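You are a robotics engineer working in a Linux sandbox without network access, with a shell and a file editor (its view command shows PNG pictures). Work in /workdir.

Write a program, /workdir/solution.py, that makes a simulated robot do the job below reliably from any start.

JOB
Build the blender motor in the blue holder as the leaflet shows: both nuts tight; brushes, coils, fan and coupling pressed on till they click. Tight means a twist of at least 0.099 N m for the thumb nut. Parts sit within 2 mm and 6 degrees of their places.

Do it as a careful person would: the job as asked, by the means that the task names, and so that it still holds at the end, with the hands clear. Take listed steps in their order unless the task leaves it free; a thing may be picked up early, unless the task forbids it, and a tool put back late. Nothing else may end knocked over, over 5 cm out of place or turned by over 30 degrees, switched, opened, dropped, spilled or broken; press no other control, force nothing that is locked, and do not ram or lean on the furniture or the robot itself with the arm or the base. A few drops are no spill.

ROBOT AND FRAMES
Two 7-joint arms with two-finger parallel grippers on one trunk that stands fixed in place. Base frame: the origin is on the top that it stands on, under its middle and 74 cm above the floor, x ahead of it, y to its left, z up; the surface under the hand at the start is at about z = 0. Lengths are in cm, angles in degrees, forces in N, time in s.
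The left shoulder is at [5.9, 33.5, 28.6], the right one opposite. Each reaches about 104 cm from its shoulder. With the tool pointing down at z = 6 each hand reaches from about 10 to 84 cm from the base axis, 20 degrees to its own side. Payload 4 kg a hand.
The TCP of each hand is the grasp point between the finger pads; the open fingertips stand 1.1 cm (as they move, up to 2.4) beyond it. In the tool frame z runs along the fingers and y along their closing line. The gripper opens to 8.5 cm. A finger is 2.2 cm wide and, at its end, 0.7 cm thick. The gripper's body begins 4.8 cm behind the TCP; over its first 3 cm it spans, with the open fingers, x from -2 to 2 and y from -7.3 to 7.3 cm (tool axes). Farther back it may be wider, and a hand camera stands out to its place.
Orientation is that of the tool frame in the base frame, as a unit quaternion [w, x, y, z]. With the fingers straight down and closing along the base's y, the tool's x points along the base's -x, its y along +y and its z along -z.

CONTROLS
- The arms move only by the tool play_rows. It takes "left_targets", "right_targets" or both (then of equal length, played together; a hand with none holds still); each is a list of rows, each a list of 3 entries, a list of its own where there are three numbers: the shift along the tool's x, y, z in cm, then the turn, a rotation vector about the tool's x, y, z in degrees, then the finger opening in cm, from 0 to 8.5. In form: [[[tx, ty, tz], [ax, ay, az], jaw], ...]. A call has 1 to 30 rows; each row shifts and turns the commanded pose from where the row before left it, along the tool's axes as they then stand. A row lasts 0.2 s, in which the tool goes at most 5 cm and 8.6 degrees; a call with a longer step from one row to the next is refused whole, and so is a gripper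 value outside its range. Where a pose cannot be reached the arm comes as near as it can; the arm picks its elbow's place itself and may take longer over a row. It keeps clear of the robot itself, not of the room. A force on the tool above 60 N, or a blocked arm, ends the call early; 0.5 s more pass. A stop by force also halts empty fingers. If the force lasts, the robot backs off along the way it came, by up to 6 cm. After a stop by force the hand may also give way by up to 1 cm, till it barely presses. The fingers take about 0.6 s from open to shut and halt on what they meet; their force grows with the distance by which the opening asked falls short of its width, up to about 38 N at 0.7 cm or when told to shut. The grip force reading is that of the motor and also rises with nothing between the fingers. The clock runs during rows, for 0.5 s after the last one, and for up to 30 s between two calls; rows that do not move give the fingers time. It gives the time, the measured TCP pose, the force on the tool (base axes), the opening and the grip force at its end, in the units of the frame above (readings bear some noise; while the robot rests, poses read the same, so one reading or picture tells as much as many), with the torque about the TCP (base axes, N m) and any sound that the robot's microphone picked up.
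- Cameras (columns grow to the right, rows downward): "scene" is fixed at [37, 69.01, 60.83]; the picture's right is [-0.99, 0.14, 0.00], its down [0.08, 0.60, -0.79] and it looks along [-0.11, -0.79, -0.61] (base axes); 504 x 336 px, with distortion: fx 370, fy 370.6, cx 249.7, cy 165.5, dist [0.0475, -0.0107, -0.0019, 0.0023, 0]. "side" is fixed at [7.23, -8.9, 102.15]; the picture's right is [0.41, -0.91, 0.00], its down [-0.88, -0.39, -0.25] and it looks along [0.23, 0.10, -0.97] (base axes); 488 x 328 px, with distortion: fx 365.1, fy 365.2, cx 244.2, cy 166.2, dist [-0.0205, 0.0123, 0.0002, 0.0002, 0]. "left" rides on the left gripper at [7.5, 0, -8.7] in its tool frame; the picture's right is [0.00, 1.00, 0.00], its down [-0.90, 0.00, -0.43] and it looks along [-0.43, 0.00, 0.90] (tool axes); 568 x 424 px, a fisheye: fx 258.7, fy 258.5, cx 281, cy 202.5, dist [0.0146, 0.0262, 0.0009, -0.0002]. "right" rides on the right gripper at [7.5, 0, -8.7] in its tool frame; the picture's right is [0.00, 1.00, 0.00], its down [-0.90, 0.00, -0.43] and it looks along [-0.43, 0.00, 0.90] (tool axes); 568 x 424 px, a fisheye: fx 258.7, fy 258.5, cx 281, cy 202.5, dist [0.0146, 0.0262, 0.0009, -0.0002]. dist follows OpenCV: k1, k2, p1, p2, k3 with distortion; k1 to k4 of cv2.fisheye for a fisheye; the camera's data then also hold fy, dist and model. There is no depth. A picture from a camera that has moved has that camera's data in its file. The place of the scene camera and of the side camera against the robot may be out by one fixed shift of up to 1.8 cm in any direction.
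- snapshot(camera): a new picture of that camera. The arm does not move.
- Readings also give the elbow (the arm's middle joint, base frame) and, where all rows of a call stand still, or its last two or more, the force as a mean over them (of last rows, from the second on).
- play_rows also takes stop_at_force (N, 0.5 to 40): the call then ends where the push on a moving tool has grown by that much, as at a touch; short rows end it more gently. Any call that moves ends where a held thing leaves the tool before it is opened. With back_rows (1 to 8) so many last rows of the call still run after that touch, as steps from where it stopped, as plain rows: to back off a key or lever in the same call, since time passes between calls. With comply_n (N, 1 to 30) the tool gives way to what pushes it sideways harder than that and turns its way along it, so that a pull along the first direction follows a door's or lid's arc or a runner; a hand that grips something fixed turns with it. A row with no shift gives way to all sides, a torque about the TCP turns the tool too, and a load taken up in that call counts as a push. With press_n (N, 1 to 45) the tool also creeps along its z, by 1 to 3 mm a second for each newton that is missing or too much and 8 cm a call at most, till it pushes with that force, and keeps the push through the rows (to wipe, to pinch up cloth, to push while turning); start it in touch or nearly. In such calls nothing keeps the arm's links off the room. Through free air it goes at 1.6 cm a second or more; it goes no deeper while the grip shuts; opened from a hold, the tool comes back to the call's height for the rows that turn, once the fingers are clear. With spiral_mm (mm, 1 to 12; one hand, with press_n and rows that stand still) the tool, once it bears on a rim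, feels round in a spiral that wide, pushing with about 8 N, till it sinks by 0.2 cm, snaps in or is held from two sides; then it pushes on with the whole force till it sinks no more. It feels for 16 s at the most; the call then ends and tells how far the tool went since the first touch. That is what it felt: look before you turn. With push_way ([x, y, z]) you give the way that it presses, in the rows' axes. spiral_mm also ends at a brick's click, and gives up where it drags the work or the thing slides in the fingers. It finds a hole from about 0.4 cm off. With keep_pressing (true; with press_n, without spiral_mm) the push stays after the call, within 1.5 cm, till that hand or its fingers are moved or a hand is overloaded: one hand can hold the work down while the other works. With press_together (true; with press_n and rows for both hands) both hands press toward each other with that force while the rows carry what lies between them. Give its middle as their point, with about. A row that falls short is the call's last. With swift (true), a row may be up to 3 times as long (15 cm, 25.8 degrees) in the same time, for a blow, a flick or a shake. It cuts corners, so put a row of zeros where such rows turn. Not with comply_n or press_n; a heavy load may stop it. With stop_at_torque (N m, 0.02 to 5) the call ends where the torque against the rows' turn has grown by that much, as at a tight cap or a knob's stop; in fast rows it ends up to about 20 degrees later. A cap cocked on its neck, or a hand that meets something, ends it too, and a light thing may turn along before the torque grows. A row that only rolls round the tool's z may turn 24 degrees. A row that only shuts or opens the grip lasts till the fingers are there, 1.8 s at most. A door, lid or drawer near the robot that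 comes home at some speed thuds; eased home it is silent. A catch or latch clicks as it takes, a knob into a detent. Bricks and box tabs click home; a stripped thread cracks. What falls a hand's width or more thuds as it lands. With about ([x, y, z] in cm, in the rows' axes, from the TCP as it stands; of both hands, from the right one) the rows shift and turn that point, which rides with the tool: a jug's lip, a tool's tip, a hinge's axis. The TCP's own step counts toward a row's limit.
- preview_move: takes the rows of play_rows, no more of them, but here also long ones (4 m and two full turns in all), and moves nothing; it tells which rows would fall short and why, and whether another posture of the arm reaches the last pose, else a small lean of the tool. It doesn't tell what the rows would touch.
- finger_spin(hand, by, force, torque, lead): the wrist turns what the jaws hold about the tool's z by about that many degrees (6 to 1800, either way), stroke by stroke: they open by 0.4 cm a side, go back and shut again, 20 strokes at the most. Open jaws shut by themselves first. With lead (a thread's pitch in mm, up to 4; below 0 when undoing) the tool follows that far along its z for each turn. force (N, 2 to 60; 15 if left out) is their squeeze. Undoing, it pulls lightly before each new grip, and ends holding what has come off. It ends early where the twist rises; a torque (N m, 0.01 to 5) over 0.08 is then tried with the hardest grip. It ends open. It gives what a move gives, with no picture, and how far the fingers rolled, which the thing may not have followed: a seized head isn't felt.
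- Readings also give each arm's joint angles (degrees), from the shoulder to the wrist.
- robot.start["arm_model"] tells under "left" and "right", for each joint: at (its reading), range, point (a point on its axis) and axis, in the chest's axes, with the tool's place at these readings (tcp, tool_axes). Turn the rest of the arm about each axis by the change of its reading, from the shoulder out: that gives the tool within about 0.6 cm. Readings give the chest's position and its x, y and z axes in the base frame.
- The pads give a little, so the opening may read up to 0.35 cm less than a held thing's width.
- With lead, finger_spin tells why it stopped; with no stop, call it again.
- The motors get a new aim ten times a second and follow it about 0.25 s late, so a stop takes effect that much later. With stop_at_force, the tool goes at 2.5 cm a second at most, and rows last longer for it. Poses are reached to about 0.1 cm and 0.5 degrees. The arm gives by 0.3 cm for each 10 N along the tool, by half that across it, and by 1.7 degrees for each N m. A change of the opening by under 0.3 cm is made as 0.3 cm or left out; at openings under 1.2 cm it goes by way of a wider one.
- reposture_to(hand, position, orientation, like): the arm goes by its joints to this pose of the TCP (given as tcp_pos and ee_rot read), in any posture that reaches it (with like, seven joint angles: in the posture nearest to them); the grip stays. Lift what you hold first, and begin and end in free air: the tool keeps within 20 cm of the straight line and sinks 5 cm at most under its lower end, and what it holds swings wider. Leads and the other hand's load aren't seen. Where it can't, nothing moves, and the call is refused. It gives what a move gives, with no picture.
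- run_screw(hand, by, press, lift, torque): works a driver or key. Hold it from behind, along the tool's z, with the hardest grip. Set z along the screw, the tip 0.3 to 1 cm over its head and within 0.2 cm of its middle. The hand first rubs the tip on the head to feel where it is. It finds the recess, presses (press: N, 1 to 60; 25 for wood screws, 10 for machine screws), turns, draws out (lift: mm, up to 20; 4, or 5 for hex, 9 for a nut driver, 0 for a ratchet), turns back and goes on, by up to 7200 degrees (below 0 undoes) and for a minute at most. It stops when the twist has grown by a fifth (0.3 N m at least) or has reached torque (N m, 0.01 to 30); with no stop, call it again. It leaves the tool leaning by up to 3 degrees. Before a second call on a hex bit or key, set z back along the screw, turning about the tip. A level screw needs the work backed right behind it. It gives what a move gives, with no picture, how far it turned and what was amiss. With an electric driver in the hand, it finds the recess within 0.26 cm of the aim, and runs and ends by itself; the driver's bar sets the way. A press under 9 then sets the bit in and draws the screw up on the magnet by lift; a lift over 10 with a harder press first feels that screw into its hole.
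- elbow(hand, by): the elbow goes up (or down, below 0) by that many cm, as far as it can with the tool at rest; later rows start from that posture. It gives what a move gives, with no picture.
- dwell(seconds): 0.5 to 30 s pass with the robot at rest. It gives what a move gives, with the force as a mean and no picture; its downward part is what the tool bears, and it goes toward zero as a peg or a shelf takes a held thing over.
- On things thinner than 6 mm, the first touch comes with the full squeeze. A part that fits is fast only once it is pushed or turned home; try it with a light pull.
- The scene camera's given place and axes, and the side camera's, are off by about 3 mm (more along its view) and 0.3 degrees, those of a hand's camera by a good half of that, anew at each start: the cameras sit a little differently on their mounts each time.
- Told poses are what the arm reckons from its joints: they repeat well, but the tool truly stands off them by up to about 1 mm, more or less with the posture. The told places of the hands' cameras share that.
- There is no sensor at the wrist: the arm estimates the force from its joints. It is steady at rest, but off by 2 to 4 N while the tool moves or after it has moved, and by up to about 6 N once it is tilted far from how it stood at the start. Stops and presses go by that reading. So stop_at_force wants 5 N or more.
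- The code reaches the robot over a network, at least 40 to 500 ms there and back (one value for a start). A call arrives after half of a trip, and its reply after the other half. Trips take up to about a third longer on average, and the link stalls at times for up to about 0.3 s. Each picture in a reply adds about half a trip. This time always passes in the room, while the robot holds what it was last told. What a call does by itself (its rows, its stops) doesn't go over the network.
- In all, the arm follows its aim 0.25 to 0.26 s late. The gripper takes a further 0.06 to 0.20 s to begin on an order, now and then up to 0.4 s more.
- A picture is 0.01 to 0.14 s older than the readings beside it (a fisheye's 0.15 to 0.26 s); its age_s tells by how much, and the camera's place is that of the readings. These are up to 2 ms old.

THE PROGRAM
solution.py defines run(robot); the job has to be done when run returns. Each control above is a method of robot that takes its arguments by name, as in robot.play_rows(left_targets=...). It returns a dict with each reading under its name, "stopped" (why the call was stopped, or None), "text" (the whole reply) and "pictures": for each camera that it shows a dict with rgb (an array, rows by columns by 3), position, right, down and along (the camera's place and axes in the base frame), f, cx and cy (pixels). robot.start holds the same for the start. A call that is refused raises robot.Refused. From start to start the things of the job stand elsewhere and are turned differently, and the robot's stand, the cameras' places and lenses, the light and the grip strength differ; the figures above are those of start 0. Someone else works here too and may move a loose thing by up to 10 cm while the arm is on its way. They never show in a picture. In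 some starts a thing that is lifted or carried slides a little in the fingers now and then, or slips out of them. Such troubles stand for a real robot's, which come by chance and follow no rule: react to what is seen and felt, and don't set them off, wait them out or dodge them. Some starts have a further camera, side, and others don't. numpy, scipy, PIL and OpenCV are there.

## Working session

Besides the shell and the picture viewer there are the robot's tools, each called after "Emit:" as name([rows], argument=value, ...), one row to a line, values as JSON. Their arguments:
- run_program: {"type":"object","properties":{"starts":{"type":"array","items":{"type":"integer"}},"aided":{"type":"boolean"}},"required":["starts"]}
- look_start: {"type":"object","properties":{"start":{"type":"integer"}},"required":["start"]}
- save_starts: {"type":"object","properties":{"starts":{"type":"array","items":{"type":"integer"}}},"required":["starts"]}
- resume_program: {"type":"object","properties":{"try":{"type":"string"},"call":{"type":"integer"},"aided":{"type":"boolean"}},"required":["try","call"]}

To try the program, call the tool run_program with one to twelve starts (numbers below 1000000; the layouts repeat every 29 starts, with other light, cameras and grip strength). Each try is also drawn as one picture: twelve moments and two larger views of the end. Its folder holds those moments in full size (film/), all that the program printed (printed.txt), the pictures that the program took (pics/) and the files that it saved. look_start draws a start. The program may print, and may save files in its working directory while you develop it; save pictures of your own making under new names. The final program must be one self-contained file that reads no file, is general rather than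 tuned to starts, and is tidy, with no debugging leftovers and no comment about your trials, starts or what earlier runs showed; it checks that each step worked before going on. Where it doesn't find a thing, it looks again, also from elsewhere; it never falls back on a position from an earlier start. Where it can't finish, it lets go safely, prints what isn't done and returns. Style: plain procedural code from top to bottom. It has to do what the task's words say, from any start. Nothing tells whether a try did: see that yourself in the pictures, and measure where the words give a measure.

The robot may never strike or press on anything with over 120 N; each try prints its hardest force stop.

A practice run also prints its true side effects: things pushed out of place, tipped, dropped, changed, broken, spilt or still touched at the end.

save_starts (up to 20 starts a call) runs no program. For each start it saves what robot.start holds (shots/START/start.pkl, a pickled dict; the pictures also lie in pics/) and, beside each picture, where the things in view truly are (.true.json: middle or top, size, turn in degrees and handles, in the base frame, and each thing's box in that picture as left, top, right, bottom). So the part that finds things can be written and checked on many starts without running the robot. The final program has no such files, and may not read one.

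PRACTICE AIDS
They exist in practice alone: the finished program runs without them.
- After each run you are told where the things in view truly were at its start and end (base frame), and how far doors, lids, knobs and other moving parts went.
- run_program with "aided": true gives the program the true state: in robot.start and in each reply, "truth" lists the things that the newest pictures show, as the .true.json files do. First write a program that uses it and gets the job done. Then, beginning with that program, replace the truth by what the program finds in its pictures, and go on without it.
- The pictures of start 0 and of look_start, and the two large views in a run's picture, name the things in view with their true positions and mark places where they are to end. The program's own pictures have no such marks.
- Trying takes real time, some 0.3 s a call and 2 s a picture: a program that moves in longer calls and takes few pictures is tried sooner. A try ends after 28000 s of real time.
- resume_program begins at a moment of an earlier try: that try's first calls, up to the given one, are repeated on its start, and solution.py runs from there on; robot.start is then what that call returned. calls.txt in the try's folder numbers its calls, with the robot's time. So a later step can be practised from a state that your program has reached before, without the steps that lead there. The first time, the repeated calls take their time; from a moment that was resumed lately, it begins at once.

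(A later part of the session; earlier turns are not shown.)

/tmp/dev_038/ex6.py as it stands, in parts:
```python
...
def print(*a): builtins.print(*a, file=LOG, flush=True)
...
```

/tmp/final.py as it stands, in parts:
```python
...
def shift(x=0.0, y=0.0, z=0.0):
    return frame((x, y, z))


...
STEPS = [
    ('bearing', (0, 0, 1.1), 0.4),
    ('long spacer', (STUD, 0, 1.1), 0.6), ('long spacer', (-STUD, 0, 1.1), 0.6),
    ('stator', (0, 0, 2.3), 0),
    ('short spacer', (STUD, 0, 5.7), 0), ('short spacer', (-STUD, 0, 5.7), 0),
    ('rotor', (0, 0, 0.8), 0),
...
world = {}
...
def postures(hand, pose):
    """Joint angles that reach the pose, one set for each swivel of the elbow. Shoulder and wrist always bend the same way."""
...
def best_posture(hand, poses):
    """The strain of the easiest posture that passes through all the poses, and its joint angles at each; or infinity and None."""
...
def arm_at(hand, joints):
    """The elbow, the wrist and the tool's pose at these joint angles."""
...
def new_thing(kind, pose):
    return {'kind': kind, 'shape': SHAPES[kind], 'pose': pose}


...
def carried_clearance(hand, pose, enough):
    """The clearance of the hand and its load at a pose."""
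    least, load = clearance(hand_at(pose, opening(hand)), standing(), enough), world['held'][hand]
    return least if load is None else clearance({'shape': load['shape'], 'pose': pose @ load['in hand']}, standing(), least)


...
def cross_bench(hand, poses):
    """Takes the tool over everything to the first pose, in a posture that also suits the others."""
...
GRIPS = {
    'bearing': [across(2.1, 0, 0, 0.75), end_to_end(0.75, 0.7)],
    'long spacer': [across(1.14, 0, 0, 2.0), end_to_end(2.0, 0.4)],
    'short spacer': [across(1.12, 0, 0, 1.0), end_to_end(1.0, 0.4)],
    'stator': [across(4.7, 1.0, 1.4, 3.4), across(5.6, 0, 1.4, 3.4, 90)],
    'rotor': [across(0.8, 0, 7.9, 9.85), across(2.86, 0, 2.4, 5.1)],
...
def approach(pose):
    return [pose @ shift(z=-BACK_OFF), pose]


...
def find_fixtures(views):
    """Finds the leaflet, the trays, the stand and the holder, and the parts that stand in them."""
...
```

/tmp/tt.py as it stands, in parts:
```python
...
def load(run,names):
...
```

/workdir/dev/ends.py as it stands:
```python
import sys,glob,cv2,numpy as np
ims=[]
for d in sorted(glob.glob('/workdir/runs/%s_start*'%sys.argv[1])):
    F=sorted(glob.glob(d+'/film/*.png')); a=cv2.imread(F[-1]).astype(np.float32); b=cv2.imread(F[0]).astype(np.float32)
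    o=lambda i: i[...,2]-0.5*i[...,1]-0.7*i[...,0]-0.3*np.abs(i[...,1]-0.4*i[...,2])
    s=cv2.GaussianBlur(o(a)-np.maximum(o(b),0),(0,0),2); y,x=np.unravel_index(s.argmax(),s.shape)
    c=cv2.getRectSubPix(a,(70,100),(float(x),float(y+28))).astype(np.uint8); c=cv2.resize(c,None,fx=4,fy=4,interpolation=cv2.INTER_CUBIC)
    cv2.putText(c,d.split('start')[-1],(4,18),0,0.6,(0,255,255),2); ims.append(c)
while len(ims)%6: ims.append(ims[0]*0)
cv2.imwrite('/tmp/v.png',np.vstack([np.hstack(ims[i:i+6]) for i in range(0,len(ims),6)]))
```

```bash
cd /workdir/dev; cp /tmp/final.py /tmp/solution_053.py; cat > /tmp/t2.py <<'EOF'
exec(open('/tmp/tt.py').read().split("R='052_start442'")[0])
R='052_start442'
V=load(R,[19,23,27,29,43,46,51,53])
find_fixtures(V)
world['things']=[t for t in world['things'] if t['kind'] not in GRIPS]
H=world['holder']
for k,p,_ in STEPS[:-4]: world['things'].append(new_thing(k,H['pose']@shift(*p)))
start=load(R,[1182])[0]['tool']@shift(z=3); goal=load(R,[1195])[0]['tool']
print('start',start, 'goal',goal)
_,j=best_posture('right',approach(start)); print(j)
hand='right'
world['reading']={'right_joint angles':j[-1],'right_gripper_width':0.9}
world['aim']={'right':shift(z=1.5)@start}
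def glide(hand,goal,*a,**k):
    print('glide',world['aim'][hand][:3,3],'->',goal[:3,3]); world['aim'][hand]=goal
    now=np.array(world['reading']['right_joint angles']); nb=postures(hand,goal); world['reading']['right_joint angles']=nb[np.abs(nb-now).max(1).argmin()]; return True
def swing(hand,joints,goal):
    s=np.array(world['reading']['right_joint angles']); print('swing',s,joints)
    for q in np.linspace(s,joints,10):
        e,w,p=arm_at(hand,q); print('  tcp',p[:3,3],'wrist',w,'elbow',e,round(carried_clearance(hand,p,9),1))
    world['aim'][hand]=goal; return True
cross_bench('right',[goal@shift(z=-3),goal])
EOF
timeout 100 python3 /tmp/t2.py
```

```text
start [[-0.72 -0.56 -0.41  2.72]
 [-0.48  0.83 -0.28  5.76]
 [ 0.5  -0.   -0.87  0.11]
 [ 0.    0.    0.    1.  ]] goal [[ 0.    1.   -0.   53.93]
 [ 0.87  0.    0.5  30.91]
 [ 0.5  -0.   -0.87  4.  ]
 [ 0.    0.    0.    1.  ]]
[[ 64.13  49.42 -19.87  94.04  -7.06  60.   138.25]
 [ 66.79  53.67 -18.73  98.97  -8.27  50.4  139.27]]
glide [2.72 5.76 1.61] -> [ 8.28  9.55 20.  ]
swing [ 53.37  42.17 -36.57  80.71   0.37  82.83 127.37] [ 42.74  58.88  -5.64  37.65 -18.09  63.22  50.56]
  tcp [ 8.28  9.55 20.  ] wrist [21.07 18.26 46.81] elbow [ 22.85 -10.33  59.77] 5.8
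  tcp [11.6  13.6  19.36] wrist [25.28 19.03 46.59] elbow [23.93 -9.9  58.84] 8.2
  tcp [15.6  17.32 18.81] wrist [29.47 19.41 46.4 ] elbow [25.01 -9.52 57.87] 8.2
  tcp [20.2  20.62 18.37] wrist [33.58 19.42 46.25] elbow [26.09 -9.21 56.88] 7.8
  tcp [25.29 23.43 18.08] wrist [37.57 19.09 46.16] elbow [27.17 -8.95 55.86] 9.0
  tcp [30.77 25.7  17.97] wrist [41.38 18.47 46.13] elbow [28.25 -8.75 54.8 ] 9.0
  tcp [36.5  27.41 18.08] wrist [44.96 17.6  46.19] elbow [29.32 -8.61 53.72] 9.0
  tcp [42.36 28.58 18.45] wrist [48.3  16.52 46.33] elbow [30.38 -8.54 52.62] 9.0
  tcp [48.22 29.23 19.08] wrist [51.34 15.31 46.54] elbow [31.43 -8.52 51.48] 9.0
  tcp [53.95 29.42 20.  ] wrist [54.09 14.   46.84] elbow [32.46 -8.55 50.33] 9.0
glide [53.95 29.42 20.  ] -> [53.95 29.42  6.6 ]
```

Emit:
run_program(starts=[442,449])

```text
start 442: the program ran to its end; ended at 2905 s after 1394 calls; force stops 0; side effects: none; picture: runs/053_start442/film.png
truly, at the start (base frame, cm): wound stator middle [76.4, 7.5, 2.5], turned 180.0 degrees; wound rotor middle [45.8, 2.0, 6.7], turned -179.0 degrees; brush plate middle [66.4, 7.5, 1.3], turned 180.0 degrees; bridge bracket middle [76.4, -2.0, 1.6], turned 180.0 degrees; shaft bearing middle [27.0, 10.2, 0.8], turned 180.0 degrees; long spacer middle [20.5, 10.2, 1.4], turned -180.0 degrees; short spacer middle [14.0, 10.2, 0.9], turned -180.0 degrees; shaft bearing middle [27.0, 4.0, 0.8], turned 180.0 degrees; long spacer middle [20.5, 4.0, 1.4], turned -180.0 degrees; short spacer middle [14.0, 4.0, 0.9], turned -180.0 degrees; thumb nut middle [27.0, -2.2, 1.1], turned -180.0 degrees; carbon brush middle [40.3, -8.3, 0.6], turned 141.0 degrees; choke coil middle [56.6, 9.3, 0.6], turned 152.0 degrees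; thumb nut middle [20.5, -2.2, 1.1], turned -180.0 degrees; carbon brush middle [45.2, -5.9, 0.6], turned 155.0 degrees; choke coil middle [3.8, 6.6, 0.6], turned 34.0 degrees
truly, at the end (base frame, cm): wound stator middle [45.0, 10.0, 4.4], turned 179.0 degrees; wound rotor middle [45.0, 10.0, 6.8], turned -166.0 degrees; brush plate middle [45.0, 10.0, 6.9], turned 180.0 degrees; bridge bracket middle [45.0, 10.0, 8.2], turned 180.0 degrees; shaft bearing middle [45.1, 10.0, 1.5], turned 121.0 degrees; long spacer middle [47.3, 10.0, 2.1], turned 134.0 degrees; short spacer middle [47.2, 10.0, 6.2], turned 179.0 degrees; shaft bearing middle [45.1, 10.0, 9.4], turned 150.0 degrees; long spacer middle [42.7, 10.0, 2.1], turned 157.0 degrees; thumb nut middle [47.3, 9.9, 9.7], turned -152.0 degrees; carbon brush middle [45.0, 11.8, 7.4], turned 0.0 degrees; choke coil middle [45.0, 12.1, 9.5], turned -119.0 degrees; carbon brush middle [45.0, 8.1, 7.4], turned -1.0 degrees; choke coil middle [45.0, 7.8, 9.5], turned 91.0 degrees; cooling fan middle [45.0, 10.0, 11.4], turned -150.0 degrees; star coupling middle [45.0, 10.0, 12.9], turned -60.0 degrees
Trying again, because the brush slipped out.
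Trying again, because the coil slipped out.
The motor is built.

start 449: the program ran to its end; ended at 2403 s after 1224 calls; force stops 0; side effects: none; picture: runs/053_start449/film.png
truly, at the start (base frame, cm): wound stator middle [75.6, 15.9, 2.5], turned 174.0 degrees; wound rotor middle [49.4, -8.8, 6.7], turned -173.0 degrees; brush plate middle [65.6, 17.0, 1.3], turned 174.0 degrees; bridge bracket middle [74.6, 6.5, 1.6], turned 174.0 degrees; shaft bearing middle [25.6, 13.2, 0.8], turned -161.0 degrees; long spacer middle [19.5, 11.1, 1.4], turned -161.0 degrees; short spacer middle [13.3, 9.0, 0.9], turned -161.0 degrees; shaft bearing middle [27.6, 7.3, 0.8], turned -161.0 degrees; long spacer middle [21.5, 5.2, 1.4], turned -161.0 degrees; short spacer middle [15.3, 3.1, 0.9], turned -161.0 degrees; thumb nut middle [29.6, 1.4, 1.1], turned -161.0 degrees; carbon brush middle [64.8, 24.9, 0.8], turned 77.0 degrees; choke coil middle [61.0, 9.7, 1.0], turned -74.0 degrees; thumb nut middle [23.4, -0.7, 1.1], turned -161.0 degrees; carbon brush middle [67.8, 9.4, 1.0], turned 107.0 degrees; choke coil middle [47.0, 13.2, 0.6], turned -114.0 degrees
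truly, at the end (base frame, cm): wound stator middle [50.0, 5.0, 4.4], turned -180.0 degrees; wound rotor middle [50.0, 5.0, 6.8], turned -167.0 degrees; brush plate middle [50.0, 5.0, 6.9], turned 180.0 degrees; bridge bracket middle [50.0, 5.0, 8.2], turned 180.0 degrees; shaft bearing middle [50.0, 5.0, 9.4], turned 150.0 degrees; long spacer middle [47.8, 4.9, 2.1], turned -174.0 degrees; short spacer middle [47.8, 5.0, 6.2], turned -165.0 degrees; shaft bearing middle [50.0, 5.0, 1.5], turned 150.0 degrees; long spacer middle [52.3, 5.0, 2.1], turned 170.0 degrees; short spacer middle [52.3, 5.0, 6.2], turned -179.0 degrees; thumb nut middle [52.3, 5.0, 9.7], turned 103.0 degrees; carbon brush middle [50.0, 3.1, 7.4], turned -180.0 degrees; choke coil middle [50.0, 2.8, 9.5], turned 16.0 degrees; thumb nut middle [47.8, 5.0, 9.7], turned -151.0 degrees; carbon brush middle [50.0, 6.8, 7.4], turned 1.0 degrees; choke coil middle [50.0, 7.1, 9.5], turned 15.0 degrees
The motor is built.
```

```bash
cd /workdir; cmp solution.py /tmp/solution_053.py && echo same; ls -ld --time-style=full-iso runs/053_* runs/053_*/*.txt runs/053_*/solution.py runs/053_*/film.png; ls --time-style=full-iso -l runs/053_start442/pics | sed -n '2p;$p'; ls --time-style=full-iso -l runs/052_*/film.png | awk '{print $7,$9}'; uptime
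```

```text
same
drwxr-xr-x 4 agent agent    4096 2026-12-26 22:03:03.743049415 +0000 runs/053_start442
-rw-r--r-- 1 agent agent   32609 1970-01-01 00:00:00.000000000 +0000 runs/053_start442/calls.txt
-rw-r--r-- 1 agent agent 1707057 1970-01-01 00:00:00.000000000 +0000 runs/053_start442/film.png
-rw-r--r-- 1 agent agent     109 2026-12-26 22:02:23.151206898 +0000 runs/053_start442/printed.txt
-rw-r--r-- 1 agent agent  104626 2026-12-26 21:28:26.722021999 +0000 runs/053_start442/solution.py
drwxr-xr-x 4 agent agent    4096 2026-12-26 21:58:03.583038445 +0000 runs/053_start449
-rw-r--r-- 1 agent agent   28141 1970-01-01 00:00:00.000000000 +0000 runs/053_start449/calls.txt
-rw-r--r-- 1 agent agent 1624407 1970-01-01 00:00:00.000000000 +0000 runs/053_start449/film.png
-rw-r--r-- 1 agent agent      20 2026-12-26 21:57:28.527037163 +0000 runs/053_start449/printed.txt
-rw-r--r-- 1 agent agent  104626 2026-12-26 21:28:26.919479407 +0000 runs/053_start449/solution.py
-rw-r--r-- 1 agent agent    270 1970-01-01 00:00:00.000000000 +0000 000_left.json
-rw-r--r-- 1 agent agent 282228 1970-01-01 00:00:00.000000000 +0000 998_left.png
00:00:00.000000000 runs/052_start435/film.png
00:00:00.000000000 runs/052_start437/film.png
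00:00:00.000000000 runs/052_start439/film.png
00:00:00.000000000 runs/052_start440/film.png
00:00:00.000000000 runs/052_start442/film.png
00:00:00.000000000 runs/052_start444/film.png
00:00:00.000000000 runs/052_start445/film.png
00:00:00.000000000 runs/052_start447/film.png
00:00:00.000000000 runs/052_start449/film.png
00:00:00.000000000 runs/052_start452/film.png
00:00:00.000000000 runs/052_start454/film.png
00:00:00.000000000 runs/052_start457/film.png
 22:17:18 up 23:14,  0 users,  load average: 0.00, 0.00, 0.06
```

```bash
cd /workdir/dev; PYTHONPATH=.:$PYTHONPATH timeout 60 python3 ends.py 053; cd /workdir; python3 -m py_compile solution.py && echo compiles; cmp solution.py runs/053_start442/solution.py && echo "same as the tried file"; grep -n "#dbg\|log(\|open(\|pickle\|truth" solution.py; cat runs/053_start44*/printed.txt; for d in runs/052_start*; do echo "$d: $(grep -c 'slipped out' $d/printed.txt) slips; $(tail -1 $d/printed.txt | cut -c1-70)"; done
```

```text
compiles
same as the tried file
855:        traits = np.stack([np.log(grey + 0.03), (red - green) / (grey + 0.1), (blue - green) / (grey + 0.1)], -1)
Trying again, because the brush slipped out.
Trying again, because the coil slipped out.
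The motor is built.
The motor is built.
runs/052_start435: 0 slips; The motor is built.
runs/052_start437: 0 slips; The motor is built.
runs/052_start439: 0 slips; The motor is built.
runs/052_start440: 0 slips; The motor is built.
runs/052_start442: 2 slips; Not done: the fingers did not get hold of the coupling; the coupling i
runs/052_start444: 0 slips; The motor is built.
runs/052_start445: 0 slips; The motor is built.
runs/052_start447: 1 slips; The motor is built.
runs/052_start449: 1 slips; Not done: the short spacer is not where it was; the short spacer is no
runs/052_start452: 1 slips; The motor is built.
runs/052_start454: 0 slips; The motor is built.
runs/052_start457: 0 slips; The motor is built.
```

View /workdir/runs/053_start442/film.png

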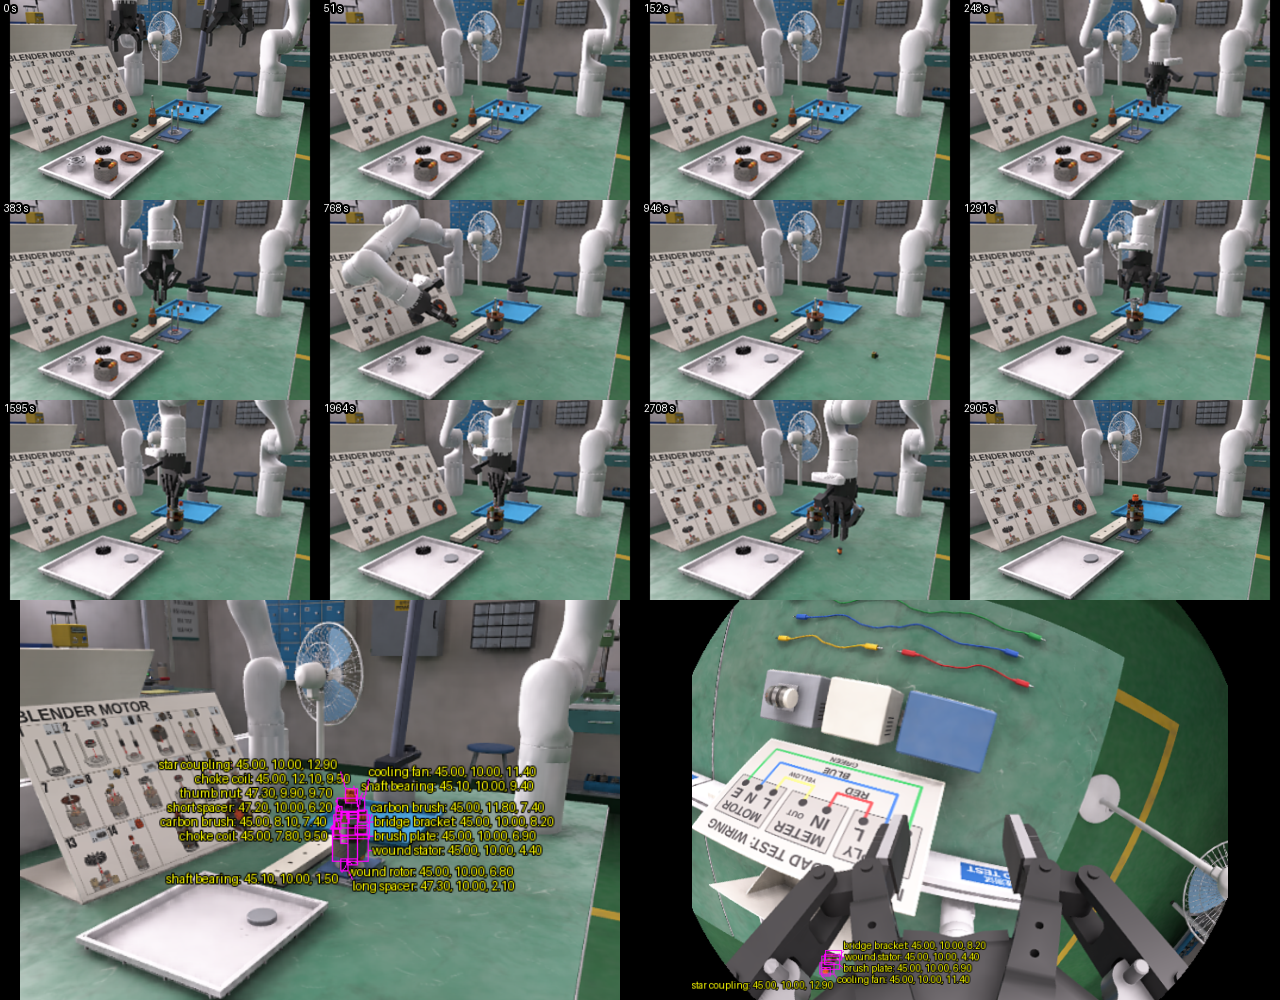

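View /tmp/v.png

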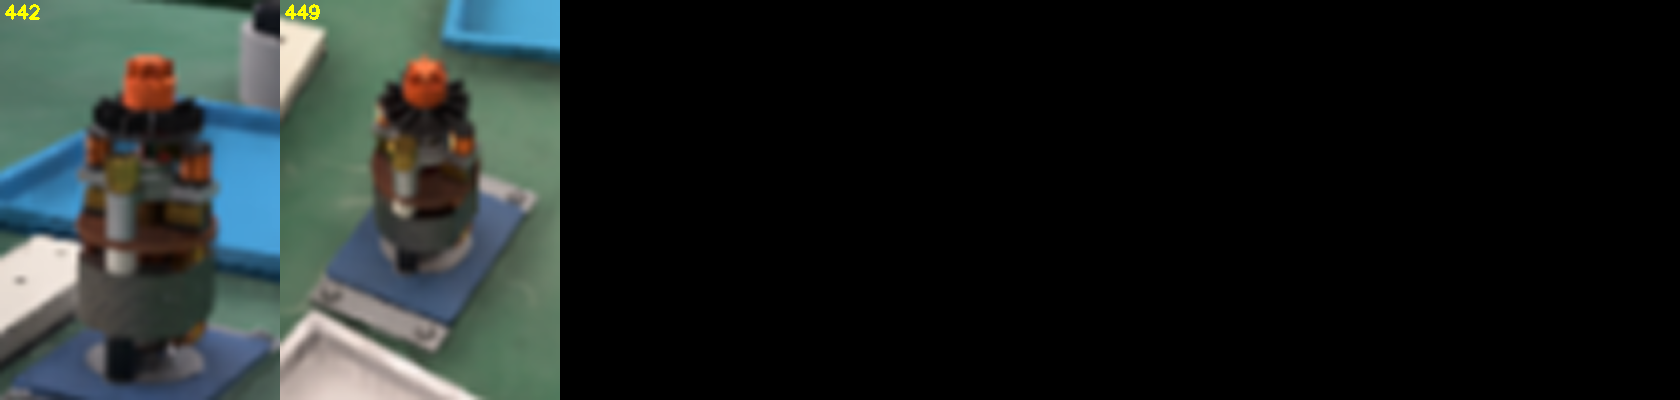

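```bash
cd /workdir/runs; cat > /tmp/c4.py <<'EOF'
import glob,json,cv2,numpy as np
R='053_start442'
F=sorted(glob.glob(R+'/film/*.png')); a,b=[cv2.resize(cv2.imread(f),(750,500)) for f in (F[1],F[-1])]
out=[]
for f in sorted(glob.glob(R+'/pics/*t.png'),key=lambda f:-int(f.split('/')[-1].split('_')[0])):
    d=json.load(open(f[:-4]+'.json')); v=np.array([42.75,10,8.5])-d['position']
    c=np.array([v@d['right'],v@d['down'],v@d['along']]); th=np.arctan2(np.hypot(*c[:2]),c[2])
    if th<0.7 and np.linalg.norm(v)<24 and d['position'][0]<43 and len(out)<6:
        u=np.array([d['cx'],d['cy']])+d['f']*th*c[:2]/np.hypot(*c[:2])
        t=cv2.resize(cv2.getRectSubPix(cv2.imread(f),(150,150),tuple(map(float,u))),(250,250),interpolation=cv2.INTER_CUBIC)
        cv2.putText(t,f.split('/')[-1][:-4],(2,14),0,0.5,(0,255,255),1); out.append(t)
out+=[np.zeros((250,250,3),np.uint8)]*(6-len(out))
cv2.imwrite('/tmp/v2.png',np.vstack([np.hstack([a,b]),np.hstack(out)]))
EOF
timeout 40 python3 /tmp/c4.py
```

```text
(no output)
```

View /tmp/v2.png

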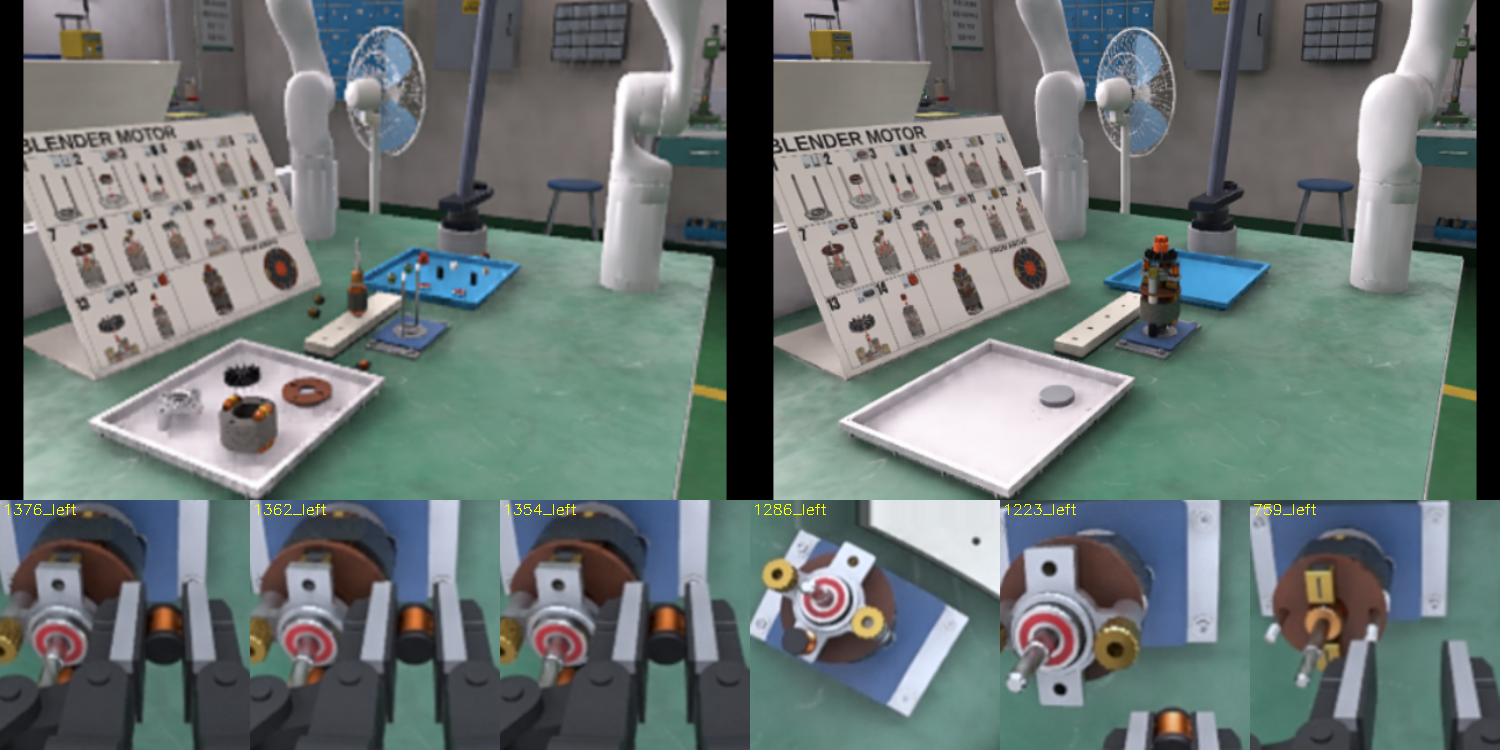

